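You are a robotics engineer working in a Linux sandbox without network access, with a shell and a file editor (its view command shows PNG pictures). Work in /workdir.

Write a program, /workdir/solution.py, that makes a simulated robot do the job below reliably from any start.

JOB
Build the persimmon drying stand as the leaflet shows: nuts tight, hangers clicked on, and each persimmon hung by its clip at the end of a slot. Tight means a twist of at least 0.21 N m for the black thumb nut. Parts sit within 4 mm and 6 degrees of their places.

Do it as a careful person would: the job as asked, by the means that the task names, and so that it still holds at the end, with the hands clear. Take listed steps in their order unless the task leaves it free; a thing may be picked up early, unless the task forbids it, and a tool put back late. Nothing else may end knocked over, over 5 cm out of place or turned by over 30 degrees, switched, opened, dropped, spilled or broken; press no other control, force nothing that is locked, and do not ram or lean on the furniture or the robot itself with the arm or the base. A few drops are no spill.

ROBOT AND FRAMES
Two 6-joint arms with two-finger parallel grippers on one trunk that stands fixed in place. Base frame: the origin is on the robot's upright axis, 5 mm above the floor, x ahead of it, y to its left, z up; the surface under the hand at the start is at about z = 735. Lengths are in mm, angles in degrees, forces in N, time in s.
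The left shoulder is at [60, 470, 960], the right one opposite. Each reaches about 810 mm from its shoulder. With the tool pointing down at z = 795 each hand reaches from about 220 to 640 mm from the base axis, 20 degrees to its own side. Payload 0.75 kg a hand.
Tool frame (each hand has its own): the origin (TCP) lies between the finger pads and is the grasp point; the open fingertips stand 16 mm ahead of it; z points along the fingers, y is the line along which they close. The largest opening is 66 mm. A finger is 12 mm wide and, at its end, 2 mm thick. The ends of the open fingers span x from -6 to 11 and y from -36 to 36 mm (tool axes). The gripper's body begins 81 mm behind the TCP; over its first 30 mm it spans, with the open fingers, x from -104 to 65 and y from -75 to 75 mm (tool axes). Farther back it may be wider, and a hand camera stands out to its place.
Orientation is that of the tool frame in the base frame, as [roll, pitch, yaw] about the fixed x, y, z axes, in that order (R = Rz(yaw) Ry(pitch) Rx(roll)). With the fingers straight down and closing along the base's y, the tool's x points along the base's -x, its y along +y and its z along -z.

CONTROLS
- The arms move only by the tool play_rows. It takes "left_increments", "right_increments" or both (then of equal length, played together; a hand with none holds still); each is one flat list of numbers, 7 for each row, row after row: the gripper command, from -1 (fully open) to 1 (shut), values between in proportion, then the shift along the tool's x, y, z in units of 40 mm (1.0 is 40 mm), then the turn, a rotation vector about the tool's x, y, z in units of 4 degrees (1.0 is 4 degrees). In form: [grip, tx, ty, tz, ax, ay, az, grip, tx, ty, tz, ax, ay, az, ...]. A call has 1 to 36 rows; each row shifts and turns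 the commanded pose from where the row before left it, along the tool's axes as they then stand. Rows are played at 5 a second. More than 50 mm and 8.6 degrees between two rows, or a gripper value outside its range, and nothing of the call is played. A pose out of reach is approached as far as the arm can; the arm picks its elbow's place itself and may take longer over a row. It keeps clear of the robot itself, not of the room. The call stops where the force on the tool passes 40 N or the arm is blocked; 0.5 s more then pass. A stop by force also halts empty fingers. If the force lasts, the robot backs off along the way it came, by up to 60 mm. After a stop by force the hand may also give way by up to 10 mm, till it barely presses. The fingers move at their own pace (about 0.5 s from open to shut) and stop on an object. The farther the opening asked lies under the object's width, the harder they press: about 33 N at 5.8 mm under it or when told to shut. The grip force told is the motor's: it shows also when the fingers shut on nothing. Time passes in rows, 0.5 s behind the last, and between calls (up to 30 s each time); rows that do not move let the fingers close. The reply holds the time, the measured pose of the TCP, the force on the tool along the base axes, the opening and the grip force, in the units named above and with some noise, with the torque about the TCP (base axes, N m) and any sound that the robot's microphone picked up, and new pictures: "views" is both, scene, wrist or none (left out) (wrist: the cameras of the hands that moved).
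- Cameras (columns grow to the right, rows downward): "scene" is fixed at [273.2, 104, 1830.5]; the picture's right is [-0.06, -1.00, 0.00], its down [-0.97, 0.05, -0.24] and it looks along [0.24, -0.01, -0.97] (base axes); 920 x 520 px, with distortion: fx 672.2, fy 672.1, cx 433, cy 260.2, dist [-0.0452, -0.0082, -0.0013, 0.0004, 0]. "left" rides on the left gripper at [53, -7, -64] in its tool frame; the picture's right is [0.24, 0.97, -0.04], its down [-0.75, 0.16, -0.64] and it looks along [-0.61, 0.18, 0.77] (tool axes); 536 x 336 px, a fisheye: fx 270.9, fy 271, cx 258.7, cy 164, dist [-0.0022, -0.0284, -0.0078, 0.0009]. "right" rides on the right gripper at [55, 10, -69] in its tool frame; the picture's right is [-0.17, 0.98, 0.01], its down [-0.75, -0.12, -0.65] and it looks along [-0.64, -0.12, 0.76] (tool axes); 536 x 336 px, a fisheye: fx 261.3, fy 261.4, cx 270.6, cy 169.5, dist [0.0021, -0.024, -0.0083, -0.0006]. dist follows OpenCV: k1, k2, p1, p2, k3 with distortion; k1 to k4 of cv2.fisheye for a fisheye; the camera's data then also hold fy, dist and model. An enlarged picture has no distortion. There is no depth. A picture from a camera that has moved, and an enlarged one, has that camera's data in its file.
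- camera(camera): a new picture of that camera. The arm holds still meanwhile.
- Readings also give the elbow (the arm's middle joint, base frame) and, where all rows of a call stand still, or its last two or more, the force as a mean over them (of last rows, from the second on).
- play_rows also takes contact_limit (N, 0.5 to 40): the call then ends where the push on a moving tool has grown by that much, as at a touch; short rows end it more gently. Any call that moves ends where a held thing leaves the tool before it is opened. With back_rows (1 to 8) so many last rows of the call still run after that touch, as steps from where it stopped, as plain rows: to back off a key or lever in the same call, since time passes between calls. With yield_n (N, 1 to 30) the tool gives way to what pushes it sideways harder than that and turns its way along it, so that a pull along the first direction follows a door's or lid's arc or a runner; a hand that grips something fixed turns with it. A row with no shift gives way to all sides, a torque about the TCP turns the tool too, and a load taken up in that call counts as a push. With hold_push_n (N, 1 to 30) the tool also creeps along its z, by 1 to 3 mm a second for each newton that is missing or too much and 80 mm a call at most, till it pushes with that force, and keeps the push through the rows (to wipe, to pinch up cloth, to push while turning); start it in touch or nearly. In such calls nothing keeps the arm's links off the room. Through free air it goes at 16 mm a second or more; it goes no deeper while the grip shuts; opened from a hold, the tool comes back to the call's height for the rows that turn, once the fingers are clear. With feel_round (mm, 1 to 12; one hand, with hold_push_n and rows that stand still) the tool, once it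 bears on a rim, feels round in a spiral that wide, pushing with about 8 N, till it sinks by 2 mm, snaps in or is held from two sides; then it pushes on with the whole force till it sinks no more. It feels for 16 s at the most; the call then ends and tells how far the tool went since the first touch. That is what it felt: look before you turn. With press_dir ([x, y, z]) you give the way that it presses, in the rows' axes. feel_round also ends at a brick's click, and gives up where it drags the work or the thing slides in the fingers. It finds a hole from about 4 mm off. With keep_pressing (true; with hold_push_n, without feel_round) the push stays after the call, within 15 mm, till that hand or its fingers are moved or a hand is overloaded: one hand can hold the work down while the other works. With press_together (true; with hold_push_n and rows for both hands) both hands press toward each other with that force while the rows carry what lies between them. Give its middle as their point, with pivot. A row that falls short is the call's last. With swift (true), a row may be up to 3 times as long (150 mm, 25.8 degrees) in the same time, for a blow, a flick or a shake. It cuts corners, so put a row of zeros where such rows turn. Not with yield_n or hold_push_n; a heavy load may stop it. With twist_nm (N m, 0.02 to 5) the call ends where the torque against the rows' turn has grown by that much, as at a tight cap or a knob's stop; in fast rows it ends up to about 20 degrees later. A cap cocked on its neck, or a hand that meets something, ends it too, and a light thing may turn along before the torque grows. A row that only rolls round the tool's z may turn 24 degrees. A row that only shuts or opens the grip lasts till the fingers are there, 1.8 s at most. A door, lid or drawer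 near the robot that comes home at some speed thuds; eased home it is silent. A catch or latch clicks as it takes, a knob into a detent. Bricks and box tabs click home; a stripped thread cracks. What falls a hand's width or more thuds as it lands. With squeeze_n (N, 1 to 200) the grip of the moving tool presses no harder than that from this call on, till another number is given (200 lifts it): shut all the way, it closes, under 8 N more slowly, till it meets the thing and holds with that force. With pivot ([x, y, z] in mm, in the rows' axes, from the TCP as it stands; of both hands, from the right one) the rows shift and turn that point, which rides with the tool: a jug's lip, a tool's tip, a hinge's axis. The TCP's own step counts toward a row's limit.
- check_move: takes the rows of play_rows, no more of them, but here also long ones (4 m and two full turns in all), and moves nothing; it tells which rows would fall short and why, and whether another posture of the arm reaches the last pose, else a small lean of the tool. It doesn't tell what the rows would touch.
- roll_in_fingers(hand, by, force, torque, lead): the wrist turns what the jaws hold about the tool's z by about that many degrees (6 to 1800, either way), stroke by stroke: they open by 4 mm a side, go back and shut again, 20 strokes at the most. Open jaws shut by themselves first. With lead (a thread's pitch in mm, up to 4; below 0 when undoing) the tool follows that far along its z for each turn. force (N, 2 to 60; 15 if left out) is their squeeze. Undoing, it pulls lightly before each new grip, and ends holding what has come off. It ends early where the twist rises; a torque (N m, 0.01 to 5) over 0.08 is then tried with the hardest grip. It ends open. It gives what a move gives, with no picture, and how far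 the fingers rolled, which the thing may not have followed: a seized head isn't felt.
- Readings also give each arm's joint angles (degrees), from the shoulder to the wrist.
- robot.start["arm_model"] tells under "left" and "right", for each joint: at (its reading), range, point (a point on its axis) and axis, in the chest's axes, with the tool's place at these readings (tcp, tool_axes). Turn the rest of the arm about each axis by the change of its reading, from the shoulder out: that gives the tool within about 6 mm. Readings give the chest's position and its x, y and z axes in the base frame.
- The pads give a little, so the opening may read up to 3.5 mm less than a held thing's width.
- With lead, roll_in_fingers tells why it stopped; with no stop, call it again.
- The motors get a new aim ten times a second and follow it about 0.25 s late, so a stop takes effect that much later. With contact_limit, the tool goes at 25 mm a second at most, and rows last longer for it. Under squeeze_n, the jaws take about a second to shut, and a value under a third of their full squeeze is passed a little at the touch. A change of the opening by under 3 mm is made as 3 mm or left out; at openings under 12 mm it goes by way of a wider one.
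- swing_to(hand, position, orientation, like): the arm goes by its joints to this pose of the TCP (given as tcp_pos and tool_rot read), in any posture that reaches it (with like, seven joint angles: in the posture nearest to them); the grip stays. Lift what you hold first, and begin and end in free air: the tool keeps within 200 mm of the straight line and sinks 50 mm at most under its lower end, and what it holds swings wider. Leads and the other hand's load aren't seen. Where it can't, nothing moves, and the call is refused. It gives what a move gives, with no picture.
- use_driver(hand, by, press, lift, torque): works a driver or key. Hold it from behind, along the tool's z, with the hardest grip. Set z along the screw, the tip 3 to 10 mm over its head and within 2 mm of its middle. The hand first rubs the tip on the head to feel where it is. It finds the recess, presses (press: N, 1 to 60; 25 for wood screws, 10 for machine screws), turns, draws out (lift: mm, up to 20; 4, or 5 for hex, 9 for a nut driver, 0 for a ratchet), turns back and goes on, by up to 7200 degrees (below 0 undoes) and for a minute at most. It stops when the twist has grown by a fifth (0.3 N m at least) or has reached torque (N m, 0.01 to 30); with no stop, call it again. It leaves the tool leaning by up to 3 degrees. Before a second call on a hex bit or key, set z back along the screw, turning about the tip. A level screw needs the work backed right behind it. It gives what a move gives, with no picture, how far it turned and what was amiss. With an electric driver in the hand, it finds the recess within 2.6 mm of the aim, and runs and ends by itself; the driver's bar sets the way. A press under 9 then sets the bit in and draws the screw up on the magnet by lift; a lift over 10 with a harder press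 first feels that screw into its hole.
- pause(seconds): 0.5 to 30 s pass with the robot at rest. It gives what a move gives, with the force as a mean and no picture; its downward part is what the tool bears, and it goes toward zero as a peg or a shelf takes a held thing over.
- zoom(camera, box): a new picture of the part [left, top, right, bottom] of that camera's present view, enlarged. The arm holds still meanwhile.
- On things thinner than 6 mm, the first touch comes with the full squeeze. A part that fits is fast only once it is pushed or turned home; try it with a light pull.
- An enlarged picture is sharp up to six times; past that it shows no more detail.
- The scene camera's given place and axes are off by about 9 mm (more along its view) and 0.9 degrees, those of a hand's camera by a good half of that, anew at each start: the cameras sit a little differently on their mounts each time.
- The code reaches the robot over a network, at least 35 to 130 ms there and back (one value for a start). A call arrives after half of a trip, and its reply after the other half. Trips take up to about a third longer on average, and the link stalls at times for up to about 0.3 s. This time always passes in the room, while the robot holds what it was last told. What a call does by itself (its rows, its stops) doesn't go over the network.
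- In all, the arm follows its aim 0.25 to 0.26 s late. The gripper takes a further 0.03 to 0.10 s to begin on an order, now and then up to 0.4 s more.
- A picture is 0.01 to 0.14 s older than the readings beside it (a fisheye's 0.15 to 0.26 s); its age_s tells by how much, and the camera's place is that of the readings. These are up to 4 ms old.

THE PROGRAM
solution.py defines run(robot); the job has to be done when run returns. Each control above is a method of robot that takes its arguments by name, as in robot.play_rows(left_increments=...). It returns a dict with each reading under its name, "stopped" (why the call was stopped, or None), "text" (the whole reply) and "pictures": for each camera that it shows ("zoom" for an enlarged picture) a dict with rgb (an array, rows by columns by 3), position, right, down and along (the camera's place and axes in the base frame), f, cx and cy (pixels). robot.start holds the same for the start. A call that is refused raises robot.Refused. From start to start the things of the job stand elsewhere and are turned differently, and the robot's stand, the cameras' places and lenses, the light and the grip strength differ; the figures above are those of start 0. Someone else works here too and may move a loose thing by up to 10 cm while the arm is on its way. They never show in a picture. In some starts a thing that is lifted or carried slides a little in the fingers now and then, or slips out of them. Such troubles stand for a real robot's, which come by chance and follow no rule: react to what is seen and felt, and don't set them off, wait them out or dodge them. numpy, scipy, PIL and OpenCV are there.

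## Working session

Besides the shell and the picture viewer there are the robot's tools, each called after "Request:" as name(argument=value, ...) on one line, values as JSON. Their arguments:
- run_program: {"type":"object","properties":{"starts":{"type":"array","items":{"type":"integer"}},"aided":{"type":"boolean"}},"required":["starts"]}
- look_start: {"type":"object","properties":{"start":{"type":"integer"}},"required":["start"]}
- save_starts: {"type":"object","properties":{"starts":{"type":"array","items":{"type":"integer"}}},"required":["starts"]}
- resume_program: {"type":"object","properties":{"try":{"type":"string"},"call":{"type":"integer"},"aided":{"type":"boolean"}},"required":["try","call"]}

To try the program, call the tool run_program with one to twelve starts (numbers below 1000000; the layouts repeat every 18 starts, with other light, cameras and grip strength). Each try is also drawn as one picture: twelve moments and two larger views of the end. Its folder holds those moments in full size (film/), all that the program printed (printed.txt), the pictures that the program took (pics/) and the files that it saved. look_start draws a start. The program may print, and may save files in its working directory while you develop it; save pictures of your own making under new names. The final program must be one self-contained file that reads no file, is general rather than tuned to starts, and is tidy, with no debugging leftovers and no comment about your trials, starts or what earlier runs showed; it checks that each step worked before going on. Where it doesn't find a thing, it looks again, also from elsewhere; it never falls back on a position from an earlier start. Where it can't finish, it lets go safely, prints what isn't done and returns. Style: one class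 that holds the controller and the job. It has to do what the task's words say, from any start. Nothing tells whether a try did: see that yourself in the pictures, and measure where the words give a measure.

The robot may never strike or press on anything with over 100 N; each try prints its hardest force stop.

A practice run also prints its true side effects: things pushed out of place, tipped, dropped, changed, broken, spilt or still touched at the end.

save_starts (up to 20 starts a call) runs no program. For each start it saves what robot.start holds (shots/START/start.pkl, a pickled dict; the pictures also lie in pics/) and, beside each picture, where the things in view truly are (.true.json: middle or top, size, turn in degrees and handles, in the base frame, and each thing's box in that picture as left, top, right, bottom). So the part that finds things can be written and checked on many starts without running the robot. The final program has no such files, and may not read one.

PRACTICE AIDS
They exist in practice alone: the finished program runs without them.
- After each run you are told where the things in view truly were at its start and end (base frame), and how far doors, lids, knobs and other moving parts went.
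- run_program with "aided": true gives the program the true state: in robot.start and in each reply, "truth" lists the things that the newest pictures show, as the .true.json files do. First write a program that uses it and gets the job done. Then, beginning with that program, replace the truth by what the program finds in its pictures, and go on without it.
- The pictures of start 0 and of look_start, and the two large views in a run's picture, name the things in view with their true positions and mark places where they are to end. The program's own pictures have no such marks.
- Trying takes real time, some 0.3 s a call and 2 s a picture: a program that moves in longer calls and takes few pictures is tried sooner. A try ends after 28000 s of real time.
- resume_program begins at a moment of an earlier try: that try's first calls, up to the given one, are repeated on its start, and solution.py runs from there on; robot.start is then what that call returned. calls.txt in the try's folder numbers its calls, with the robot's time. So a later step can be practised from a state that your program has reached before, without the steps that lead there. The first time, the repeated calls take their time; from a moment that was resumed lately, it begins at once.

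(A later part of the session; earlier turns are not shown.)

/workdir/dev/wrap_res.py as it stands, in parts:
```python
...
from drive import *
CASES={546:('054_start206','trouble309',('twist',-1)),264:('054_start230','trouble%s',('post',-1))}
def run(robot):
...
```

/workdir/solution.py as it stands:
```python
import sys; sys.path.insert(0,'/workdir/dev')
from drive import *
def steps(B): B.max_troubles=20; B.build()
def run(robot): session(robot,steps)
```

```bash
cd /workdir && cat src/40_state.py src/60_moving.py
```

```text
# -------------------------------------------------------------------------------------------------- the job

COUNT = {'sole': 1, 'beam': 1, 'persimmon': 6, 'post': 2, 'block': 1, 'hanger': 3, 'nut': 2}
# The turn about its upright axis after which a part looks the same.
PERIOD = {'sole': 180, 'beam': 180, 'persimmon': 15, 'post': 90, 'block': 180, 'hanger': 180, 'nut': 36}
# How far a part that has fallen may have rolled about its x axis.
ROLLS = {'beam': (90, 180), 'persimmon': (30, 68, 90, 115), 'post': (90,), 'hanger': (90, 114, 180), 'nut': (90, 180)}
# The rolls at which a part stays as it is set down.
RESTS = {'beam': (0, 90, 180), 'persimmon': (0, 90), 'post': (90,), 'hanger': (0, 90, 114, 180), 'nut': (0, 90, 180)}
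STEPS = [('survey',), ('sole',), ('post', -1), ('post', 1), ('beam',),
         ('nut', -1), ('twist', -1), ('nut', 1), ('twist', 1), ('hanger', -1), ('hanger', 0), ('hanger', 1),
         *(('persimmon', notch, end) for end in (1, -1) for notch in (-1, 0, 1)), ('inspection',)]
PATIENCE = 10  # how often one step may fail
TABLE_HEIGHT = 738.0
WORK_AREA = np.array([[195.0, -570.0], [830.0, 570.0]])
FENCE = np.array([(x, y, 0) for x in range(205, 706, 10) for y in range(-600, 601, 10) if x in (205, 705) or abs(y) == 600])
SCENE_DOUBT = [10, 10, 12, 0.9, 0.9, 0.9]
ON_TABLE = np.array([1, 1, 0.02, 0.01, 0.01, 1])
IN_HAND = np.array([0.7, 0.2, 0.7, 0.5, 1.2, 0.5])
SLIP = np.array([4, 0.3, 4, 1.5, 10, 1.5])
JOLT = np.array([7, 7, 0.1, 0.05, 0.05, 4])
HOME = np.array([350.0, 0.0])
DRAG = 9.0  # the pull of each hand with which the sole slides
BEAM_SLIDE = 0.14  # the share of the sole's way by which the beam that rides on it stays behind
STOPOVER = 4.0  # the cost of setting a part down on its way
MAKESHIFT, LAST_RESORT = 5.0, 25.0  # the costs of grips that only serve to bring a part nearer
# Where parts may be pinched: the point, the line along which the fingers close, the width, and a cost.
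GRIPS = {
    'post': [((0, 0, z), axis, 26, cost) for z, cost in ((55, 0), (72, 0.2), (88, 0.5)) for axis in (X, Y)],
    'beam': [((0, 0, 11), Y, 28, 0)],
    'nut': [((0, 0, z), turn(a * UP) @ X, 28.5, cost)
            for z, cost in ((8.5, 0), (11.5, 1), (6, MAKESHIFT)) for a in range(0, 180, 36)],
    'hanger': [((0, 0, 26.5), X, 26, 0), ((0, 0, 26.5), Y, 16, 0), ((0, 0, 7), X, 36, MAKESHIFT)]
    + [((0, y, 28.5), X, 26, MAKESHIFT) for y in (-5, 0, 5)] + [((x, 0, 15), Y, 28, MAKESHIFT) for x in (-52, -32, 32, 52)],
    'persimmon': [((0, 0, z), turn(a * UP) @ X, width, cost) for a in range(0, 180, 15)
                  for z, width, cost in ((73, 15, 0), (25, 54, LAST_RESORT))],
}
# The points of each part that have to meet what bears it.
KEYS = {'post': [(0, 0, -TENON)], 'beam': [(-SPAN, 0, 0), (SPAN, 0, 0)], 'nut': [(0, 0, 0)],
        'hanger': [(0, -14, 0), (0, 14, 0)], 'persimmon': [(0, 0, HEAD_LOW - 6)]}
PAD = np.array([3.0, 0.0, 12.0])  # the point of the tool with which the fingers pinch
FINGERTIP = np.array([3.0, 0.0, TIP])
CLIP_SQUEEZE, FRUIT_SQUEEZE = 7.0, 4.0
STROKE, LEAD = 324.0, 1.3  # the wrist's turn from grip to grip, and a nut's way for each full turn
TIGHT = 0.37  # N m as read, with the wrist's friction and a margin in it
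GAPE = 16.0  # how much wider than a part the fingers open
LIFT = 38 * UP
# Views from above all things for the left hand, mirrored for the right: x, y, height, heading, lean, bank.
SURVEY = [(400, 170, 240, -35, 25, 0), (430, 340, 250, -10, 0, 0), (350, 330, 250, 0, 35, 0),
          (370, 20, 230, 0, 15, -28), (400, 200, 240, 55, 0, 0), (440, 260, 230, -30, -25, 0),
          (520, 250, 240, -85, 10, 20), (500, 330, 240, -150, -5, 0)]


def kind_of(name):
    return name.split()[0]


def table_hue(picture):
    """The table's hue as a camera renders it."""
    points = carry(inverse(camera_pose(picture)), list(product(range(230, 681, 15), range(-520, 521, 15), [TABLE_HEIGHT])))
    colours = colours_at(picture, project(picture, points[in_view(picture, points)])[None], 2)[0]
    return np.median(hue_of(colours[colours.max(1) > 0.4 * np.percentile(colours.max(1), 80)]), axis=1)


def twins(kind):
    """The turns after which a part looks the same."""
    return np.array([flat_pose(0, 0, 0, yaw) for yaw in range(0, 360, PERIOD[kind])])


@lru_cache
def grips(kind, scale):
    """All ways to hold a part: poses of the tool in its frame, widths and costs."""
    out = []
    for (point, axis, width, cost), sign, lean in product(GRIPS[kind], (-1, 1), range(0, 360, 5)):
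        across = sign * axis
        along = -turn(lean * across) @ UP
        R = np.column_stack([np.cross(across, along), across, along])
        tool = pose(scale * np.array(point) - R @ (PAD * UP if kind == 'nut' else PAD), R)
        if distance([(SHAPES[kind], pose(rotation=scale * np.eye(3)))], carry(tool, hull_of(scale * width + 4)), 1) > 0:
            out.append((tool, scale * width, cost))
    return [np.array(column) for column in zip(*out)]


class StandBuilder:
    """Controller and job. A step that does not work out raises RuntimeError, and is tried again from a fresh look."""

    def __init__(self, robot):
        self.robot, self.reply = robot, robot.start
        self.lenses = robot.start['pictures']
        self.hues = {camera: table_hue(picture) for camera, picture in self.lenses.items()}
        self.random = np.random.default_rng(0)
        self.joints = {hand: backward(hand, read_pose(robot.start, hand)) for hand in SIDE}
        self.aim = dict(self.joints)
        self.slack = {hand: SLACK.copy() for hand in SIDE}
        self.sense = {hand: np.zeros(6, int) for hand in SIDE}  # 1 for the joints that last turned forward
        self.jaws = {hand: -1.0 for hand in SIDE}
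        self.bias = {hand: np.zeros(6) for hand in SIDE}
        self.last_view = {hand: forward(hand, self.joints[hand]) for hand in SIDE}
        self.scale = 1.0
        self.way_out = {hand: 60 * UP for hand in SIDE}
        self.fitted = {}  # the steps that are done, each with its part
        self.last_seen = {}
        self.fumbles = 0  # how often things have gone wrong since the last grasp
        self.setbacks, self.whim = 0, np.eye(3)  # how often the present step has failed, and the orientation now liked
        self.gape = GAPE  # less while a part is hemmed in
        self.clicked = False
        self.parts = [kind if n == 1 else f'{kind} {i + 1}' for kind, n in COUNT.items() for i in range(n)]
        frames = ['table', 'scene camera', *self.parts]
        frames += [hand + piece for hand in SIDE for piece in ('', ' shoulder', ' camera', ' joints')]
        self.slot = {name: slice(6 * i + 1, 6 * i + 7) for i, name in enumerate(frames)}
        self.covariance = 1e-6 * np.eye(6 * len(frames) + 1)
        self.corrections = np.zeros(len(self.covariance))
        self.parent, self.local = {}, {}
        self.put('table', None, flat_pose(0, 0, TABLE_HEIGHT))
        self.put('scene camera', None, camera_pose(self.lenses['scene']))
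        for hand in SIDE:
            self.put(hand + ' shoulder', None, pose(SHOULDER[hand]))
            self.put(hand + ' camera', hand, inverse(read_pose(robot.start, hand)) @ camera_pose(self.lenses[hand]))
        self.doubt_everything()

    # ---- what is known: a tree of frames, each with six entries in the filter's state; entry 0 is the kit's scale

    def put(self, name, parent, local, spread=0.0):
        """Sets a frame anew, at a pose in its parent."""
        self.parent[name], self.local[name] = parent, local
        self.covariance[self.slot[name]] = self.covariance[:, self.slot[name]] = 0
        self.doubt(name, np.maximum(spread, 1e-3))

    def doubt(self, name, spread):
        """A frame may have shifted and turned by about that much, in its parent's axes; a held part turns at the pads."""
        T = self.local.get(name, np.eye(4))
        effect = np.kron(np.eye(2), T[:3, :3].T)
        if name in self.parts and self.parent[name] in SIDE:
            effect[:3, 3:] = RAD * np.cross(carry(inverse(T), PAD), T[:3, :3]).T
        self.covariance[self.slot[name], self.slot[name]] += effect @ np.diag(np.ones(6) * spread)**2 @ effect.T

    def doubt_everything(self):
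        """Keeps all estimates, but trusts them no more than at the outset; the parts may be off all together."""
        self.covariance = 1e-6 * np.eye(len(self.covariance))
        self.covariance[0, 0] = 0.05**2
        self.doubt('table', [0, 0, 8, 0.05, 0.05, 0])
        self.doubt('scene camera', SCENE_DOUBT)
        for hand in SIDE:
            self.put(hand, hand + ' shoulder', np.eye(4))
            self.doubt(hand + ' shoulder', [5, 4, 3, 0.5, 0.5, 0])
            self.doubt(hand + ' joints', [0.9, 0.6, 0.8, 2.5, 2.5, 3])
            self.doubt(hand + ' camera', [5, 5, 5, 0.5, 0.5, 0.5])
        together = np.zeros((len(self.covariance), 2))
        for name in self.known():
            self.doubt(name, 9 * ON_TABLE + (kind_of(name) == 'post'))
            together[self.slot[name]][:3] = 30 * self.local[name][:2, :3].T
        self.covariance += together @ together.T

    def forget(self, name):
        self.last_seen[name] = self.where(name)
        del self.parent[name]

    def known(self, kind=None):
        return [name for name in self.parts if self.root(name) in self.parent and kind in (None, kind_of(name))]

    def root(self, name):
        """The part that lies on the table or in a hand and bears this one."""
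        return self.root(self.parent[name]) if self.parent.get(name) in self.parts else name

    def remember(self):
        return dict(self.parent), dict(self.local), dict(self.bias), self.scale, self.corrections, self.covariance.copy()

    def recall(self, memory):
        self.parent, self.local, self.bias = (dict(table) for table in memory[:3])
        self.scale, self.corrections, self.covariance = memory[3], memory[4], memory[5].copy()

    def correct(self, change):
        self.scale += change[0]
        self.corrections = self.corrections + change
        for name in self.local:
            step = change[self.slot[name]]
            self.local[name] = self.local[name] @ pose(step[:3], turn(step[3:]))
        for hand in SIDE:
            self.bias[hand] = self.bias[hand] + change[self.slot[hand + ' joints']]

    def drift(self, joints):
        """What the joints' biases don't explain of a hand's place changes as the hand moves."""
        for hand in SIDE:
            now = forward(hand, joints[hand])
            shift, angle = gap(now, self.last_view[hand])
            kept = np.exp(-shift / 200 - angle / 60)
            self.last_view[hand], self.local[hand] = now, blend(np.eye(4), self.local[hand], kept)
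            self.covariance[self.slot[hand]] *= kept
            self.covariance[:, self.slot[hand]] *= kept
            self.doubt(hand, np.sqrt(1 - kept**2) * np.repeat([0.6, 0.15], 3) + np.repeat([0.06, 0.04], 3))

    def where(self, name, joints=None):
        if name in SIDE:
            return self.mounting(name) @ forward(name, (joints or self.joints)[name] + self.bias[name]) @ self.local[name]
        if name not in self.parent:
            raise RuntimeError(f'the {name} has not been found')
        return self.where(self.parent[name], joints) @ self.local[name] if self.parent[name] else self.local[name]

    def mounting(self, hand):
        return self.local[hand + ' shoulder'] @ pose(-SHOULDER[hand])

    def angles(self, hand, T):
        """The joint readings at which a hand truly has this pose."""
        return backward(hand, inverse(self.mounting(hand)) @ T @ inverse(self.local[hand])) - self.bias[hand]

    def twists(self, name, joints):
        """How a frame moves for each entry of the state: shift at the base's origin, and turn in radians."""
        out = self.twists(self.parent[name], joints) if self.parent[name] else np.zeros((6, len(self.covariance)))
        if name in SIDE:
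            _, points, axes = chain(name, joints[name] + self.bias[name])
            out[:, self.slot[name + ' joints']] = RAD * np.vstack([np.cross(points, axes).T, axes.T])
        T = self.where(name, joints)
        R = T[:3, :3]
        out[:, self.slot[name]] = np.block([[R, RAD * np.cross(T[:3, 3], R.T).T], [0 * R, RAD * R]])
        return out

    def sized(self, T):
        return pose(T[:3, 3], self.scale * T[:3, :3])

    def point(self, name, nominal):
        """Where points of a part's nominal shape are."""
        return carry(self.sized(self.where(name)), nominal)

    def bodies(self, names, moment=None):
        """The solids of parts and hands with their placements, now or at the moment of a picture."""
        out = []
        for name in names:
            T = self.where(name, moment and moment['joints'])
            if name in SIDE:
                opening = moment['openings'][name] if moment else self.opening(name)
                out += [(FINGERS[s], T @ pose(s * opening / 2 * Y)) for s in FINGERS]
            else:
                out.append((SHAPES[kind_of(name)], self.sized(T)))
        return out

    def scenery(self, picture):
        """All that may hide something in a picture, in its camera's frame."""
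        joints, bodies = picture['joints'], [*self.bodies([*self.known(), *SIDE], picture), PLINTH]
        for hand in SIDE:
            bodies.append((PALM if picture['camera'] == hand + ' camera' else PALM + BRACKET, self.where(hand, joints)))
            points = carry(self.mounting(hand), chain(hand, joints[hand] + self.bias[hand])[1])
            for a, b in zip(points[1:3], points[2:4]):
                across = 85 * unit(np.cross(b - a, UP))
                bodies.append((LIMB, pose(a, np.column_stack([across, np.cross(unit(b - a), across), b - a]))))
        view = self.view(picture)
        return [(solids, view @ T) for solids, T in bodies]

    # ---- moving

    def opening(self, hand):
        return self.reply[hand + '_opening']

    def note(self, reply):
        self.reply = reply
        self.clicked |= any(sound in str(reply.get('heard')) for sound in ('snap', 'click'))
        self.joints = {hand: backward(hand, read_pose(reply, hand)) for hand in SIDE}

    def play(self, aims, swiftest=8.3, **options):
        """Commands a list of joint angles for each given hand, one for each row."""
        paths = {hand: [forward(hand, self.aim[hand])] for hand in aims}
        for row in zip(*aims.values()):
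            steps = [(path, path[-1], forward(hand, q)) for (hand, path), q in zip(paths.items(), row)]
            count = 1 + int(max(max(np.divide(gap(A, B), (48, swiftest))) for _, A, B in steps))
            for path, A, B in steps:
                path += [blend(A, B, (i + 1) / count) for i in range(count)]
        rows = {hand: [[self.jaws[hand], *D[:3, 3] / 40, *turn_of(D) / 4] for D in np.linalg.solve(path[:-1], path[1:])]
                for hand, path in paths.items()}
        for first in range(0, max(map(len, rows.values())), 36):
            self.note(self.robot.play_rows(**options, **{hand + '_increments': np.ravel(rows[hand][first:first + 36]).tolist()
                                                         for hand in aims}))
            if self.reply['stopped']:
                self.aim.update({hand: self.joints[hand] for hand in aims})
                raise RuntimeError(f"the arm was stopped: {self.reply['stopped']}")
        self.aim.update({hand: aims[hand][-1] for hand in aims})

    def anchor(self, hand):
        """Rows count from the last command; this makes it a known one, at which the arm rests."""
        aim = self.joints[hand] + self.slack[hand].mean(0) * burden(hand, self.joints[hand])
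        T = forward(hand, aim)
        orientation = Rotation.from_matrix(T[:3, :3]).as_euler('xyz', degrees=True).tolist()
        with suppress(self.robot.Refused):
            self.note(self.robot.swing_to(hand=hand, position=T[:3, 3].tolist(), orientation=orientation,
                                          like=self.reply[hand + '_joint angles']))
            self.aim[hand] = aim

    def lag(self, hand, q):
        return np.choose(self.sense[hand], self.slack[hand]) * burden(hand, q)

    def learn(self, hand, moved):
        """Notes how far the joints that have just moved freely stay behind their command."""
        q = self.joints[hand]
        error = (self.aim[hand] - q - self.lag(hand, q)) / burden(hand, q)
        self.slack[hand][self.sense[hand], range(6)] += moved * np.clip(error, -1, 1) * [0.1, 0.35, 0.15, 0.05, 0.05, 0.05]

    def lead(self, hand, path):
        """Commands that take the joints along a path in spite of their friction; each catches up before it turns back."""
        turns = np.asarray(path) - self.joints[hand]
        first = turns[(np.abs(turns) > STIR).argmax(0), range(6)]
        self.sense[hand] = np.where(np.abs(first) > STIR, first > 0, self.sense[hand])
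        q, behind = self.joints[hand], 0
        aims = [q + self.lag(hand, q)]
        for following in path:
            moving = (np.abs(following - q) > STIR + behind) | ((following > q) == self.sense[hand])
            behind = 0.45 * (behind + moving * np.abs(following - q))
            self.sense[hand], q = np.where(moving, following > q, self.sense[hand]), np.where(moving, following, q)
            aims.append(q + self.lag(hand, q))
        return aims

    def swing(self, hand, stations, pace=34.0):
        """Goes by the joints through stations, starting and ending softly, and comes to rest."""
        stations = np.array([self.joints[hand], *stations])
        fine = np.concatenate([stations[:1]] + [np.linspace(a, b, 2 + int(np.abs(b - a).max() / 4))[1:]
                                                for a, b in zip(stations, stations[1:])])
        poses = [forward(hand, q) for q in fine]
        rows = np.cumsum([0] + [max(np.divide(gap(A, B), (pace, pace / 5.5))) + 1e-6 for A, B in zip(poses, poses[1:])])
        count = int(rows[-1]) + 4
        speed = np.minimum(np.minimum(np.arange(count) + 0.5, count - 0.5 - np.arange(count)) / 3, 1)
        progress = np.cumsum(speed) / speed.sum() * rows[-1]
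        aims = self.lead(hand, np.column_stack([np.interp(progress, rows, angles) for angles in fine.T]))
        self.play({hand: aims + aims[-1:] * 2})
        self.learn(hand, np.abs(aims[-1] - aims[-4]) > 3 * STIR)

    def parking(self, hand):
        return backward(hand, pose((150, 260 * SIDE[hand], TABLE_HEIGHT + 290), tool_axes(-65 * SIDE[hand])))

    def glide(self, hand, T, pace=14.0):
        """Goes straight to a pose."""
        stations = [self.angles(hand, blend(self.where(hand), T, t)) for t in (0.25, 0.5, 0.75, 1)]
        self.swing(hand, np.clip(stations, *STOPS), pace)

    def miss(self, hand, T, keys):
        """How far points that ride with the hand are from where a pose of the hand would put them."""
        return carry(T, keys) - carry(self.where(hand), keys)

    def nudge(self, hand, T, keys):
        """One small step toward a pose, caring most for some points of the tool and sparing the sticky shoulder."""
        q, care = self.joints[hand], np.array([1, 1, 0.6]) / np.sqrt(len(keys))
        slopes = [jacobian(hand, q, point) for point in carry(forward(hand, q), keys)]
        rows = [care[:, None] * J[:3] for J in slopes] + [0.5 * slopes[0][3:]]
        errors = [*(care * self.miss(hand, T, keys)), 0.5 * turn_of(T @ inverse(self.where(hand))), np.zeros(6)]
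        for reluctance in (0.5, 50):
            damping = np.diag([0.3, reluctance, 0.3, 0.1, 0.1, 0.1])
            step = 0.85 * np.linalg.lstsq(np.vstack(rows + [damping]), np.concatenate(errors), rcond=None)[0]
            if (step[1] > 0) == self.sense[hand][1] or abs(step[1]) > 0.35:
                break
        lag = self.lag(hand, q)
        self.sense[hand] = np.where(np.abs(step) > STIR, step > 0, self.sense[hand])
        self.play({hand: [self.aim[hand] + step + REVERSAL * (self.lag(hand, q) - lag)]})
        self.learn(hand, (self.joints[hand] - q) * (2 * self.sense[hand] - 1) > STIR)

    def settle(self, hand, T, keys=(PAD,), tolerance=1.0):
        for _ in range(8):
            if np.linalg.norm(self.miss(hand, T, keys), axis=1).max() < tolerance:
                return
            self.nudge(hand, T, keys)

    def creep(self, hand, T, keys, back=UP, tolerance=0.7):
        """Comes to a pose from one side in small steps, starting over from a little way back till it arrives in line."""
        for attempt in range(30):
            miss = self.miss(hand, T, keys)
            left = -(miss @ back).mean()
            if left < 0.8 and np.linalg.norm(np.cross(miss, back), axis=1).max() < tolerance * (1 + attempt / 20):
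                return
            self.nudge(hand, shifted(T, (5 if left < -0.8 else left - np.clip(left / 2, 0.5, 4)) * back), keys)

    def push(self, hand, T, most, wiggle=0.0, least=0.0, deepest=4.0):
        """Sinks to a pose, pressing harder while it is held up, with a force between least and most at the end.

        Gives how far above the pose it stops.
        """
        self.sense[hand] = (self.angles(hand, shifted(T, -UP)) > self.angles(hand, T)).astype(int)
        lag = np.where([0, 1, 1, 0, 1, 0], self.lag(hand, self.joints[hand]), self.slack[hand].mean(0))
        self.clicked = False
        force, step, left = 0.0, 2.5, self.where(hand)[2, 3] - T[2, 3]
        for _ in range(40):
            height, q = left, self.angles(hand, shifted(T, max(left - step, min(left - 1.5, -1)) * UP))
            shakes = [turn(a * UP) @ X * wiggle for a in range(0, 360, 60) if wiggle and force > 4 and left > 2]
            self.play({hand: [q + lag + give(hand, q, shake - force * UP) for shake in (*shakes, 0)]})
            left = self.where(hand)[2, 3] - T[2, 3]
            stalled = height - left < 0.5
            if left < -deepest or self.clicked or stalled and force >= (least if left < 1.5 else most):
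                break
            force = min(force + 3, most) if stalled else max(force - 2 * max(height - left - step, 0), 0)
            step = np.clip(1.5 * (height - left), 2, 5)
        self.play({hand: [self.joints[hand] + lag]})
        return left

    def roll(self, hand, angle, pace=15.0):
        """Turns the wrist alone. Gives the twist with which the tool then bears on what it holds."""
        aims = self.aim[hand] + np.outer(np.linspace(0, angle, int(abs(angle) / pace) + 2)[1:], np.eye(6)[5])
        self.sense[hand][5] = angle > 0
        self.play({hand: aims}, swiftest=24)
        return self.reply[hand + '_wrist_torque'][2]

    def set_jaws(self, hand, opening, squeeze=200):
        self.jaws[hand] = float(np.clip(1 - opening / 33, -1, 1))
        self.play({hand: [self.aim[hand]] * 3}, squeeze_n=squeeze)

    def load(self, hand):
        return next((name for name in self.known() if self.parent[name] == hand), None)

    def obstacles(self, without=(), hand=None):
        """The solids in a hand's way: the robot's plinth, the parts and the other hand."""
        bodies = [PLINTH, *self.bodies([name for name in self.known() if name not in without])]
        return bodies + (self.bodies([OTHER[hand]]) + [(PALM + BRACKET, self.where(OTHER[hand]))] if hand else [])

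    def room(self, obstacles, points, far=30.0):
        return min(distance(obstacles, points, far), points[:, 2].min() - self.where('table')[2, 3])

    def raised(self, hand, q, height):
        """The posture with the hand at least that high over the table, drawn in if the arm is too short."""
        T = forward(hand, q)
        T[2, 3] = max(T[2, 3], TABLE_HEIGHT + height)
        wrist = T[:3, 3] - LINKS[4, 0] * T[:3, 2] - SHOULDER[hand]
        T[:2, 3] -= max(np.linalg.norm(wrist[:2]) - np.sqrt(598**2 - wrist[2]**2), 0) * unit(wrist[:2])
        return np.clip(backward(hand, T), *LIMITS)

    def travel(self, hand, goal):
        """Goes to a posture on the lowest of some arched ways that keeps clear of everything, with its load level."""
        load, start = self.load(hand), self.joints[hand]
        points, obstacles = hull_of(self.opening(hand)), self.obstacles([load], hand)
        if load:
            points = np.concatenate([points, carry(self.sized(self.local[load]), SKINS[kind_of(load)])])

        def room_at(q):
            return self.room(obstacles, carry(self.where(hand, {hand: q}), points))

        ends = [(forward(hand, q), room_at(q)) for q in (start, goal)]
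        lowest = 150 * (gap(ends[0][0], ends[1][0])[0] > 80)
        best, chosen = -np.inf, None
        for first, second in sorted(product((lowest, 210, 280, 340), repeat=2), key=sum):
            stations = [start, self.raised(hand, start, first), self.raised(hand, goal, second), goal]
            way = [q for a, b in zip(stations, stations[1:]) for q in np.linspace(a, b, 2 + int(np.abs(b - a).max() / 2.5))[1:]]
            if load:
                way = [levelled(hand, q, up) for q, up in zip(way, np.linspace(*(T[2, :3] for T, _ in ends), len(way)))]
            spare = np.inf
            for q in way:
                wanted = min(25, *(room - 1 + 0.15 * gap(forward(hand, q), T)[0] for T, room in ends))
                spare = min(spare, room_at(q) - wanted)
                if spare < best:
                    break
            if spare > best:
                best, chosen = spare, way
            if best > 0:
                break
        self.swing(hand, chosen, 26.0 if load else 36.0)

    def park(self, hand):
        if gap(forward(hand, self.joints[hand]), forward(hand, self.parking(hand)))[0] > 25:
            self.travel(hand, self.parking(hand))
```

```bash
cd /workdir && cat src/50_seeing.py; cat dev/drive.py
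```

```text
    # ---- seeing

    def snap(self, camera, points, margin=10.0):
        """An enlarged picture of these points, in a list that is empty if they are out of view."""
        lens = self.lenses[camera]
        size = np.array(lens['rgb'].shape[1::-1])
        points = carry(inverse(self.where(camera + ' camera')), np.atleast_2d(points))
        points = points[in_view(lens, points) & (unit(points)[:, 2] > 0.7)]
        if not len(points):
            return []
        pixels = project(lens, points)
        border = np.clip(margin * lens['f'] / np.linalg.norm(points, axis=1, keepdims=True), 12, 45)
        low, high = (pixels - border).min(0), (pixels + border).max(0)
        grow = np.maximum(size[1] / 5 - (high - low), 0) / 2
        corners = [int(v) for v in (*np.maximum(low - grow, 0), *np.minimum(high + grow, size - 1))]
        picture = dict(self.robot.zoom(camera=camera, box=corners)['pictures']['zoom'])
        picture.update(camera=camera + ' camera', joints=dict(self.joints), table=self.hues[camera],
                       openings={hand: self.opening(hand) for hand in SIDE},
                       light=max(np.percentile(picture['rgb'][::4, ::4].max(-1), 80), 90))
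        self.drift(self.joints)
        return [picture]

    def measure(self, names, picture, root, within, shrink):
        """Yields the marks of each body: how the whitened state moves them, the edges near them and their weights."""
        joints, scenery = picture['joints'], self.scenery(picture)
        camera, sway = self.where(picture['camera'], joints), self.twists(picture['camera'], joints)
        for name in names:
            for solids, T in self.bodies([name], picture):
                marks = outline(picture, solids, inverse(camera) @ T, scenery, most=100 + 200 // len(names))
                points, count = marks['points'], len(marks['points'])
                if count < 12:
                    continue
                depth, density = points[:, 2:], picture['f'] / points[:, 2]
                slope = np.column_stack([marks['across'], -(marks['across'] * points[:, :2] / depth).sum(1)])
                slope, points = density[:, None] * slope @ camera[:3, :3].T, carry(camera, points)
                slopes = np.hstack([slope, np.cross(points, slope)]) @ (self.twists(name, joints) - sway)
                slopes[:, 0] = (slope * (points - T[:3, 3])).sum(1) / self.scale * (name not in SIDE)
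                slopes = slopes @ root
                faceted = (marks['sides'] == ORANGE).any(1) & (marks['sides'] != WHITE).all(1)
                noise = np.maximum(0.7, (0.2 if name in SIDE else 0.35 + 0.45 * faceted) * density)
                span = np.percentile(np.minimum(3 * np.linalg.norm(slopes, axis=1), within * density), 80)
                span = max(min(span, 130) * shrink, 4 * np.median(noise))
                where, strength = edges_near(picture, marks, span)
                yield dict(slopes=slopes, where=where, strength=strength, weight=np.full(count, min(0.3, 25 / count)),
                           wide=np.maximum(span / 3, noise), narrow=np.maximum(span / 12 * (shrink > 0), noise),
                           border=marks['sides'][:, 0] != marks['sides'][:, 1])

    def fit(self, names, pictures, within=80.0, least=0.5, head_start=0.0):
        """Fits the edges of parts or fingers to pictures, and updates the filter if they fit. Gives how well, or 0."""
        memory = self.remember()
        root = np.linalg.cholesky(self.covariance + 1e-10 * np.eye(len(self.covariance)))
        moved = head_start / np.diag(root)
        for shrink in (1, 0.35, 0.12, 0) if within > 5 else (1, 0.4, 0):
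            found = [m for picture in pictures for m in self.measure(names, picture, root, within, shrink)]
            if not found:
                self.recall(memory)
                return 0
            m = {key: np.concatenate([one[key] for one in found]) for key in found[0]}
            effect = m['slopes'] * (np.sqrt(m['weight']) / m['narrow'])[:, None]
            sizes, axes = np.linalg.eigh(effect.T @ effect)
            axes = axes[:, sizes >= min(0.003, sizes[-1])]
            starts = self.random.normal(size=(30 if shrink == 1 and within > 5 else 1, axes.shape[1]))
            starts[0] = moved @ axes
            state, information, met = match_edges(m['slopes'] @ axes, m['where'] + (m['slopes'] @ moved)[:, None],
                                                  m['strength'], m['weight'], m['wide'], m['narrow'], starts)
            self.correct(root @ (axes @ state - moved))
            moved = axes @ state
        weight = m['weight'] * np.where(m['border'], 1, 0.2)
        quality = met @ weight / (weight.sum() + 0.5)
        if quality < least or moved @ moved > 30 + len(state):
            self.recall(memory)
            return 0
        gained = root @ axes
        self.covariance -= gained @ (np.eye(len(state)) - np.linalg.inv(information)) @ gained.T
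        self.covariance = (self.covariance + self.covariance.T) / 2
        return quality

    def follow(self, name, pictures):
        """Fits a part that most likely is where it was, but may have slid; a long one far along itself. Gives how well, or 0."""
        memory, root = self.remember(), self.root(name)
        free = self.parent[name] == 'table' and name not in self.fitted.values() and np.ptp(SKINS[kind_of(name)][:, 0]) > 100
        best = self.fit([name], pictures, least=0.45)
        for slide in (0, -33, 33, -66, 66, -99, 99) if free else (0,):
            if best > 0.86:
                break
            kept = self.remember()
            self.recall(memory)
            self.local[name] = self.local[name] @ pose(slide * X)
            self.doubt(root, SLIP if self.parent[root] in SIDE else JOLT)
            if quality := self.fit([name], pictures, least=max(best + 0.06, 0.6)):
                best = quality
            else:
                self.recall(kept)
        return best

    def view(self, picture):
        """From the base frame to that of a picture's camera."""
        return inverse(self.where(picture['camera'], picture['joints']))

    def in_sight(self, name, picture):
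        """Whether most of a part would show in a picture."""
        T = self.view(picture) @ self.sized(self.where(name))
        points = carry(T, some_of(SKINS[kind_of(name)], 80))
        own, first = (cast(bodies, unit(points))[0] for bodies in ([(SHAPES[kind_of(name)], T)], self.scenery(picture)))
        return np.mean(in_view(picture, points) & (first > np.minimum(own, np.linalg.norm(points, axis=1)) - 3)) > 0.6

    def coloured(self, kind, pictures, points):
        """Which points have a kind's colour in the pictures, and for each picture which of the points it shows."""
        views = [(picture, carry(self.view(picture), points)) for picture in pictures]
        shown = np.array([in_view(*view) for view in views])
        like = np.array([likeness(picture, colours_at(picture, project(picture, there)[None], 2)[0], SHAPES[kind][0]['material'])
                         for picture, there in views])
        likely = (shown * like).sum(0) > 0.25 * shown.sum(0)
        for row, (picture, there) in zip(shown, views):
            row &= likely
            row[row] = cast(self.scenery(picture), unit(there[row]))[0] > np.linalg.norm(there[row], axis=1)
        return (shown * like).sum(0) > 0.6 * shown.sum(0), shown

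    def candidates(self, kind, pictures, area, attitudes):
        """Poses within an area of the table at which a kind's outline shows in the pictures, the likeliest first."""
        solids, extent = SHAPES[kind], np.ptp(SKINS[kind], axis=0)
        views, found = [self.view(picture) for picture in pictures], []
        for attitude in attitudes:
            reach = max(3.0, 0.04 * (np.abs(attitude[:2, :3]) @ extent).max())
            base = self.sized(self.where('table') @ attitude)
            grid = np.array(list(product(*(np.arange(a, b, 1.7 * reach) for a, b in area.T), [0.0])))
            core = carry(base, solids[0]['middle'])
            if attitude is not attitudes[0] and carry(attitude, self.scale * SKINS[kind])[:, 2].min() > 10:
                on_sole = np.abs(carry(inverse(self.where('sole')), grid + core)) < self.scale * SKINS['sole'].max(0)
                grid = grid[on_sole[:, :2].all(1)]
            if not len(grid):
                continue
            coloured, shown = self.coloured(kind, pictures, grid + core)
            grid, shown = grid[coloured], shown[:, coloured]
            tiles, period = np.floor(grid / (20 * reach)), PERIOD[kind] if tilt_of(attitude) < 1 else 360
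            for tile in np.unique(tiles, axis=0):
                spots, shows = grid[(tiles == tile).all(1)], shown[:, (tiles == tile).all(1)]
                middle = spots.mean(0)
                worth = [row.mean()**2 * picture['f'] / np.linalg.norm(carry(view, middle + core))
                         for row, picture, view in zip(shows, pictures, views)]
                for yaw in range(0, period, 9 if extent.max() > 100 else 18):
                    turned = flat_pose(0, 0, 0, yaw) @ base
                    score, count = np.zeros(len(spots)), 20
                    for i in np.argsort(worth)[-min(4, np.count_nonzero(worth)):]:
                        picture, view = pictures[i], views[i]
                        marks = outline(picture, solids, view @ shifted(turned, middle), most=70)
                        border = (marks['sides'] == AIR).any(1)
                        if border.sum() < 8:
                            continue
                        there = marks['points'][border, None] + (spots - middle) @ view[:3, :3].T
                        step = reach * picture['f'] / there[..., 2].mean()
                        pixels, across = project(picture, there), step * marks['across'][border, None]
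                        before, after = (colours_at(picture, pixels + s * across, step / 2) for s in (-1, 1))
                        seen = in_view(picture, there) & shows[i]
                        fitting = fitness(picture, before, after, marks['sides'][border])
                        score += (seen * contrast(before, after)**3 * fitting).sum(0)
                        count += seen.sum(0)
                    score /= count
                    found += [(score[i], flat_pose(*spots[i], yaw) @ attitude) for i in np.argsort(-score)[:8]]
        found.sort(key=lambda item: -item[0])
        chosen = []
        for score, T in found:
            if score > 0.25 and len(chosen) < 30 * len(attitudes) and all(
                    gap(T, other)[0] > 12 or abs(tilt_of(T) - tilt_of(other)) > 1 for other in chosen):
                chosen.append(T)
        return [T for T in chosen if self.is_vacant(kind, self.where('table') @ T)]

    def resting(self, kind, roll, height=0.0):
        """The pose of a part that lies at a height over the origin, rolled about its x axis."""
        R = turn(roll * X)
        middle, low = R @ SHAPES[kind][0]['middle'], (SKINS[kind] @ R[2]).min()
        return pose(self.scale * np.array([*-middle[:2], height - low]), R)

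    def search(self, names, pictures, area=WORK_AREA, guesses=(), fallen=False):
        """Looks in the pictures for parts of one kind, laid out or fallen on the table or the stand. Tells if it found all."""
        kind, names, rated = kind_of(names[0]), list(names), []
        attitudes, length = [flat_pose(0, 0, self.scale * SOLE_TOP * (kind == 'post'))], np.ptp(SKINS[kind][:, 0])
        spreads = [(ON_TABLE * max(4.0, 0.03 * length), 0)]
        if fallen and kind in ROLLS:
            levels = 1 + len(self.known('sole')) * (1 + (('post', 1) in self.fitted))
            heights = (0, SOLE_TOP, STAND_TOP - BEAM_TOP * (kind == 'beam'))[:levels]
            attitudes += [self.resting(kind, *how) for how in product((0, *ROLLS[kind]), heights)][1:]
            spreads.append((np.array([5, 5, 6, 9, 9, 6]), 0.05))

        def rate(starts):
            for start, (spread, handicap) in product(starts, spreads):
                memory = self.remember()
                self.put(names[0], 'table', start, spread)
                if quality := self.fit(names[:1], pictures, least=0.5 + handicap):
                    found = self.local[names[0]]
                    rated.append((quality - handicap - 0.06 * (kind == 'beam' and tilt_of(found) > 45), found, spread))
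                self.recall(memory)
            rated.sort(key=lambda item: -item[0])

        rate([inverse(self.where('table')) @ T for T in guesses if self.is_vacant(kind, T)])
        rate(self.candidates(kind, pictures, area, attitudes)[:3 + 2 * len(names) + len(attitudes)])
        if fallen and rated:
            spot = flat_pose(*carry(self.sized(rated[0][1]), SHAPES[kind][0]['middle'])[:2], 0, yaw_of(rated[0][1]))
            rate([spot @ pose(slide * length * X) @ upright for slide in (-0.08, 0, 0.08) for upright in attitudes[:2]])
        for _, T, spread in rated:
            place = self.where('table') @ T
            borne = self.room(self.obstacles(), carry(self.sized(place), SKINS[kind])) < 7
            if names and borne and self.is_vacant(kind, place):
                self.put(names[0], 'table', T, spread)
                if self.fit(names[:1], pictures):
                    names.pop(0)
                else:
                    del self.parent[names[0]]
        return not names

    def is_vacant(self, kind, T):
        """Whether a part could be at a pose for the others that are known; only the posts reach into their block."""
        core = SHAPES[kind][0]['middle']
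        others = [name for name in self.known() if {kind, kind_of(name)} != {'post', 'block'}]
        return distance([PLINTH, *self.bodies(others)], carry(self.sized(T), core + 0.6 * (SKINS[kind] - core))) > 0

    def overview(self):
        """Pictures of the whole work area by the scene camera."""
        xs, ys = np.linspace(*WORK_AREA[:, 0], 3), np.linspace(*WORK_AREA[:, 1], 4)
        areas = [WORK_AREA] + [np.array([xs[i:i + 2], ys[j:j + 2]]).T for i, j in product(range(2), range(3))]
        return [picture for area in areas
                for picture in self.snap('scene', list(product(*np.linspace(*area, 9).T, [TABLE_HEIGHT])), 50)]

    def survey(self):
        """Finds all parts, and calibrates cameras and arms on them."""
        for hand in SIDE:
            self.anchor(hand)
            self.swing(hand, [self.parking(hand)])
        overview = self.overview()
        self.put('scene camera', None, self.local['scene camera'], [1, 1, 1, 0.1, 0.1, 0.1])
        self.put('table', None, self.local['table'])
        self.search_missing(overview)
        self.doubt_everything()
        left, right = (self.calibrate(hand) for hand in SIDE)
        self.fit(self.known(), overview[:1], least=0.3)
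        self.sort_out(overview + left + right)
        if not all(self.bears_out(self.known(), pictures) for pictures in (left, right)):
            raise RuntimeError('the pictures do not agree with each other')
        self.fitted['survey',] = None
        self.refresh()

    def calibrate(self, hand):
        """Finds the errors of an arm and its camera from pictures of its fingers and of the parts, and gives these."""
        side, tips, views = SIDE[hand], [], []
        for x, y, height, heading, lean, bank in SURVEY:
            T = pose((x, side * y, TABLE_HEIGHT + height), tool_axes(side * heading, lean, side * bank))
            self.swing(hand, [backward(hand, T)])
            if len(tips) < 2:
                tips += self.snap(hand, carry(self.where(hand), [(0, -33, 8), (0, 33, 8)]), 20)
            views += self.snap(hand, list(product(*np.linspace(*WORK_AREA, 20).T, [TABLE_HEIGHT])))
        self.swing(hand, [self.parking(hand)])
        self.fit([hand], tips + views, least=0.4)
        for picture in views:
            self.drift(picture['joints'])
            self.fit(self.known(), [picture])
        return tips + views

    def bears_out(self, names, pictures):
        """Whether pictures show parts where they are taken to be."""
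        memory = self.remember()
        quality = self.fit(names, pictures, within=3)
        self.recall(memory)
        return quality > 0

    def search_missing(self, pictures):
        for kind in COUNT:
            missing = [name for name in self.parts if kind_of(name) == kind and name not in self.parent]
            seats = [self.seat(block, x, 0, SOLE_TOP) for block in self.known('block') for x in (-32, 32) if kind == 'post']
            if missing:
                self.search(missing, pictures, guesses=seats)

    def sort_out(self, pictures):
        """Fits everything afresh to all pictures at once, and replaces the finds that they don't bear out."""
        self.doubt_everything()
        head_start = self.corrections.copy()
        for name in [*self.parts, *SIDE]:
            head_start[self.slot[name]] = 0
        self.fit([*self.known(), *SIDE], pictures, within=5, head_start=head_start)
        self.covariance *= 4
        for name in self.known():
            if not self.bears_out([name], pictures):
                self.forget(name)
        self.search_missing(pictures)

    def refresh(self):
        """Sees whether all loose things still are where they were, and finds again those that are not."""
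        hands = [hand for hand in SIDE if not self.load(hand)]
        for hand in hands:
            self.park(hand)
        pictures = self.overview()
        fast = set(self.fitted.values()) - ({'sole'} if ('nut', -1) in self.fitted else {'sole', 'beam'})
        for name in self.parts:
            loose = name in self.known() and self.parent[name] not in SIDE and name not in fast
            if loose and self.in_sight(name, pictures[0]) and not self.follow(name, pictures):
                self.forget(name)
                if name == 'beam':
                    self.fitted.pop(('beam',), None)
            if name not in self.parent:
                self.find(name, pictures, hands)

    def find(self, name, overview, hands):
        """Looks for a lost part from close by, first under where it was last, and then all over the table."""
        last = self.last_seen.get(name, flat_pose(*HOME, TABLE_HEIGHT))
        guesses = [shifted(last, -fall * UP) for fall in range(0, 60, 12) if last[2, 3] - fall > TABLE_HEIGHT + 10]
        guesses += [self.place(*step) for step in self.pending()[:1] if step[0] == kind_of(name) != 'sole']
        sweep = sorted(product((290, 480, 650), range(-440, 441, 220)), key=lambda xy: np.linalg.norm(xy - last[:2, 3]))
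        for spot in np.array([last[:2, 3], *sweep]) + self.random.uniform(-25, 25, 2):
            area, pictures = np.clip([spot - 125, spot + 125], *WORK_AREA), []
            points = np.array(list(product(*np.linspace(*area, 5).T, [TABLE_HEIGHT + 30])))
            for hand in sorted(hands, key=lambda hand: -SIDE[hand] * spot[1]):
                if self.watch(hand, points, 60.0, self.random.uniform(15, 45)):
                    pictures += self.snap(hand, np.vstack([points, carry(last, SKINS[kind_of(name)])]), 40)
            pictures += [picture for picture in overview if in_view(picture, carry(self.view(picture), points)).mean() > 0.3]
            if self.search([name], pictures, area, guesses, fallen=True):
                self.face(name, yaw_of(last))
                return
            guesses = []
"""Runs steps with checkpoints, for resume_program."""
from dbg import *
import traceback
class Proxy:
    def __init__(s,robot,n=0): s._r=robot; s.n=n; s.start=robot.start; s.Refused=robot.Refused; s.B=None
    def __getattr__(s,k):
        f=getattr(s._r,k)
        def g(**a):
            s.n+=1; r=f(**a)
            if r.get('truth') and k in('zoom','camera'): s.B.truth=r['truth']
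            return r
        return g
def rr(v,n=1): return '['+' '.join(f'{x:.{n}f}' for x in np.ravel(v))+']'
class Drv(Dbg):
    trace=False; clicked=False; limit=3300; stop_after=None; fumbles=0; max_troubles=8
    def guard(s):
        if time.time()-s.t0>s.limit: raise TimeoutError('watchdog')
    def plan(s,name,*a,**k):
        s.guard(); t=time.time(); r=super().plan(name,*a,**k)
        if time.time()-t>15: s.log('plan',name,bool(r),time.time()-t)
        return r
    def fit(s,*a,**k): s.guard(); return super().fit(*a,**k)
    def find_load(s,hand):
        n=s.load(hand); b=s.local[n]; q=s.quiet; s.quiet=1; r=super().find_load(hand); s.quiet=q; s.log('LOAD',n,r,rr(turn_of(s.local[n]@inverse(b))),'tilt',tilt_of(s.where(n)),*[rr(e) for _,e in s.compare([n])]); return r
    def ck(s,tag):
        pickle.dump({k:v for k,v in s.__dict__.items() if k not in('robot','f','pics','t0')}|dict(n=s.robot.n),open(f'ck_{tag}.pkl','wb')); s.log('CK',tag,s.robot.n)
    def look(s,names,cameras,*a,**k):
        s.keep=True; s.pics=[]; before=s.remember(); r=super().look(names,cameras,*a,**k)
        if s.pics: pickle.dump((before,names,[{k:v for k,v in p.items() if k!='blurred'} for p in s.pics]),open(f"lk_{s.pics[0]['id']:03d}.pkl",'wb'))
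        if s.quiet<2 or len(r)<len(names): s.log('look',*[f"{n} d{rr((s.local[n]-before[1][n])[:3,3])}{gap(s.local[n],before[1][n])[1]:.1f}"+''.join(' e'+rr(e) for _,e in s.compare([n])) for n in r])
        return r
    def play(s,aims,**k):
        super().play(aims,**k)
        for h in aims: open('lags.txt','a').write(' '.join(map(str,[SIDE[h],*s.joints[h].round(2),*(s.aim[h]-s.joints[h]).round(2),*s.reply[h+'_force'],*s.reply[h+'_wrist_torque']]))+'\n')
        if s.trace:
            for h in aims: s.log('   ',h[0],rr(carry(s.where(h),(3,0,TIP))),'lag',rr(s.aim[h]-s.joints[h],2),'F',rr(s.reply[h+'_force'],0),'o',s.opening(h),s.reply.get('sound') or '')
    def settle(s,hand,T,keys=(PAD,),*a,**k):
        n=s.robot.n; m=s.miss(hand,T,keys); super().settle(hand,T,keys,*a,**k); s.log('settle',s.robot.n-n,rr(m),rr(s.miss(hand,T,keys)),gap(T,s.where(hand))[1])
    def creep(s,hand,T,keys,*a,**k):
        n=s.robot.n; super().creep(hand,T,keys,*a,**k); s.log('creep',s.robot.n-n,rr(s.miss(hand,T,keys)),gap(T,s.where(hand))[1])
    def push(s,hand,T,*a,**k):
        n=s.robot.n; t=s.trace; s.trace=s.tracepush; r=super().push(hand,T,*a,**k); s.trace=t; s.log('push',s.robot.n-n,r,rr(s.miss(hand,T,[PAD]))); return r
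    tracepush=False
    def swing(s,hand,stations,*a,**k):
        super().swing(hand,stations,*a,**k); e=s.joints[hand]-stations[-1]
        if np.abs(e).max()>.8: s.log('SWING',hand,rr(e),len(stations))
    def note(s,r):
        super().note(r)
        x={k:v for k,v in r.items() if k not in('text','truth','pictures','clock','stops so far') and not k.startswith(('left','right','chest')) and v}
        if x: s.log('REPLY',x)
    def tow(s):
        try: super().tow()
        finally: s.trace=False
    def lead(s,hand,path):
        if len(path)==40 and s.jaws[hand]>.99 and s.opening(hand)<3 and s.where(hand)[2,3]<790: s.trace=True; s.log('TOW',hand,180-tilt_of(s.where(hand)),'top',s.point('sole',SOLE_TOP*UP)[2])
        return super().lead(hand,path)
    def nut_height(s,*a):
        q=s.quiet; s.quiet=2; h=super().nut_height(*a); s.quiet=q; print(f'h={h:.2f}',end=' ',file=s.f); return h
    def grasp(s,name,hand,grip,width):
        s.log('GRASP',name,hand,'lean',round(180-tilt_of(grip)),'w',width,rr(s.where(name)[:3,3],0)); super().grasp(name,hand,grip,width)
    def attempt(s,action,*a):
        def act():
            try: action(*a)
            except Exception as t:
                if not isinstance(t,TimeoutError):
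                    s.log('TROUBLE',action.__name__,t if isinstance(t,RuntimeError) else traceback.format_exc(limit=-2)); s.ck('trouble%d'%s.robot.n); s.max_troubles-=1
                if s.max_troubles<=0: raise TimeoutError('too many troubles')
                raise
        before=set(s.fitted)
        with __import__('contextlib').redirect_stdout(None): r=super().attempt(act)
        for step in set(s.fitted)-before:
            s.ck('_'.join(map(str,step)))
            if step==s.stop_after: raise TimeoutError('stop')
        return r
    def survey(s):
        s.keep=True; s.pics=[]; q=s.quiet; s.quiet=1; super().survey(); s.quiet=q; s.save('survey.pkl'); s.pics=[]
        E=s.compare(); m=np.median([e for _,e in E if e is not None] or [np.zeros(5)],0)
        s.log('SURVEY',len(s.known()),round(s.scale,3),rr(m),*[n+(rr(e-m) if e is not None else ' MISSING') for n,e in E if e is None or np.abs(e-m).max()>3.5])
    def confirm(s,step,name):
        P=s.nearest(name,s.place(*step)); s.log('CONFIRM',step,rr(carry(s.where(name),KEYS[step[0]][0])-carry(P,KEYS[step[0]][0])),rr(turn_of(inverse(P)@s.where(name)))); super().confirm(step,name)
    def find(s,name,overview,hands):
        s.log('FIND',name); super().find(name,overview,hands)
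        s.log('FOUND',name,*((rr(s.where(name)[:3,3]),tilt_of(s.where(name)),*[rr(e) for _,e in s.compare([name])]) if name in s.parent else ['NOT']))
    def search(s,names,pictures,*a,**k):
        if k.get('fallen'): pickle.dump((s.remember(),names,[{k:v for k,v in p.items() if k!='blurred'} for p in pictures],a),open(f"se_{pictures[0]['id']:03d}.pkl",'wb'))
        q=s.quiet; s.quiet=max(q,1); r=super().search(names,pictures,*a,**k); s.quiet=q; return r
    def refresh(s):
        q=s.quiet; s.quiet=max(q,1); super().refresh(); s.quiet=q; s.log('refreshed')
def session(robot,steps,resume=None):
    P=Proxy(robot)
    if resume:
        d=pickle.load(open('/workdir/runs/%s/ck_%s.pkl'%resume,'rb')); P.n=d.pop('n'); B=Drv.__new__(Drv); B.__dict__.update(d)
        B.robot=P; B.f=open('log.txt','w'); B.t0=time.time(); B.pics=[]; B.trace=B.tracepush=False; B.stop_after=None; B.limit=3300; B.max_troubles=8; B.__dict__.setdefault('hues',{c:table_hue(p) for c,p in B.lenses.items()}); B.fitted['survey',]=None
    else: B=Drv(P)
    P.B=B
    try: steps(B)
    except TimeoutError as e: B.log('ENDED',e)
    except Exception: B.log(traceback.format_exc(limit=-3))
    B.log('CPU',round(time.process_time()),'MB',__import__('resource').getrusage(0).ru_maxrss//1024); B.ck('end')
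```

```bash
cd /workdir && sed -i "s/'trouble%s'/'trouble122'/" dev/wrap_res.py && cp dev/wrap_res.py solution.py && cat solution.py && cat dev/dbg.py | head -40; cat tools/tr tools/sum
```

```text
import sys; sys.path.insert(0,'/workdir/dev')
from drive import *
CASES={546:('054_start206','trouble309',('twist',-1)),264:('054_start230','trouble122',('post',-1))}
def run(robot):
    r,tag,stop=CASES[min(CASES,key=lambda t:abs(t-robot.start['clock']))]
    def steps(B): B.gape=GAPE; B.max_troubles=8; B.stop_after=stop; B.attempt(B.recover); B.build()
    session(robot,steps,(r,tag))
"""Development wrapper: logging, truth comparison, overlays."""
import os
os.environ['OMP_NUM_THREADS']='1'; os.environ['OPENBLAS_NUM_THREADS']='1'
import glob, pickle, time, types, sys
from PIL import Image
core = types.ModuleType('core'); SRC=''.join(open(f).read() for f in sorted(glob.glob('/workdir/src/*.py')))
import linecache; linecache.cache['core.py']=(len(SRC),None,SRC.splitlines(True),'core.py')
exec(compile(SRC,'core.py','exec'),core.__dict__); sys.modules['core']=core
from core import *
np.set_printoptions(precision=2, suppress=True, linewidth=220)
def truth_things(tr):
    out=[]
    for t in tr or []:
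        k=t['name'].split()[-1]
        if k in COUNT: out.append((k,np.array(t['centre']),t['yaw']+(90 if k in('hanger','block') else 0),t['tilt']))
    return out
class Dbg(StandBuilder):
    draw=False; keep=False
    def __init__(self, robot, out='log.txt'):
        self.f=open(out,'w') if out else sys.stdout; self.pics=[]; self.t0=time.time(); self.count=0; self.truth=robot.start.get('truth'); self.quiet=0
        super().__init__(robot)
    def log(self,*a): print(f"[{time.time()-self.t0:4.0f} {self.reply['clock']:5.0f}]",*[round(float(x),2) if isinstance(x,(float,np.floating)) else x for x in a],file=self.f,flush=True)
    def overlay(self,p,names=None,fn=None,hands=False):
        im=p['rgb'].copy(); view=inverse(self.where(p['camera'],p['joints']))
        for n in names or self.known():
            m=outline(p,SHAPES[kind_of(n)],view@self.sized(self.where(n,p['joints'])),self.scenery(p),most=500,spacing=5)
            for u,v in np.round(m['pixels']).astype(int): im[v,u]=(255,0,255)
        if hands:
            for solids,T in self.scenery(p)[len(self.known()):]:
                for s in solids:
                    for e in s['edges']:
                        P=carry(T,np.linspace(*s['corners'][e],20)); P=P[P[:,2]>5]
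                        if len(P)>1: cv2.polylines(im,[np.round(project(p,P)).astype(np.int32)],False,(255,255,0))
        if p['camera']!='scene camera': im=im[::-1,::-1]
        if fn: Image.fromarray(im).save(fn)
        return im
    def compare(self,names=None):
        th=truth_things(self.truth); out=[]
        for n in names or self.parts:
            if n not in self.parent: out.append((n,None)); continue
#!/bin/bash
for r in /workdir/runs/$1_*; do echo "== $(basename $r) $(grep -h TOW $r/log.txt | awk '{printf "%s%.0f ", substr($(NF-3),1,1),$(NF-2)}')"; grep -E "TROUBLE|FOUND|ENDED|CPU|LOAD" $r/log.txt | sed 's/.*\[ *[0-9]* *\([0-9]*\)\] \(TROUBLE\|FOUND\|ENDED\|CPU\|LOAD\)/\1 \2/; s/the arm was stopped: stopped in row [0-9]* //; s/; the commanded.*//; s/TROUBLE //' | cut -c1-130; done
#!/bin/bash
# sum RUN : troubles and last step of each start
for d in /workdir/runs/$1*; do echo "== ${d##*/} last: $(grep -o 'CK [a-z]*_*[-0-9_]* ' $d/log.txt | grep -v -E 'trouble|end' | tail -1) $(tail -1 $d/log.txt | cut -c1-12)"; grep -E "TROUBLE|DROP|RESULT|FOUND|LOAD|ENDED|Error|MISSING|^  File|\] plan" $d/log.txt | sed 's/.*\[ *[0-9]* *\([0-9]*\)\] \([A-Zp]\)/\1 \2/; s/the arm was stopped: stopped in//; s/; the commanded pose is now the measured one//' | cut -c1-150; done
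```

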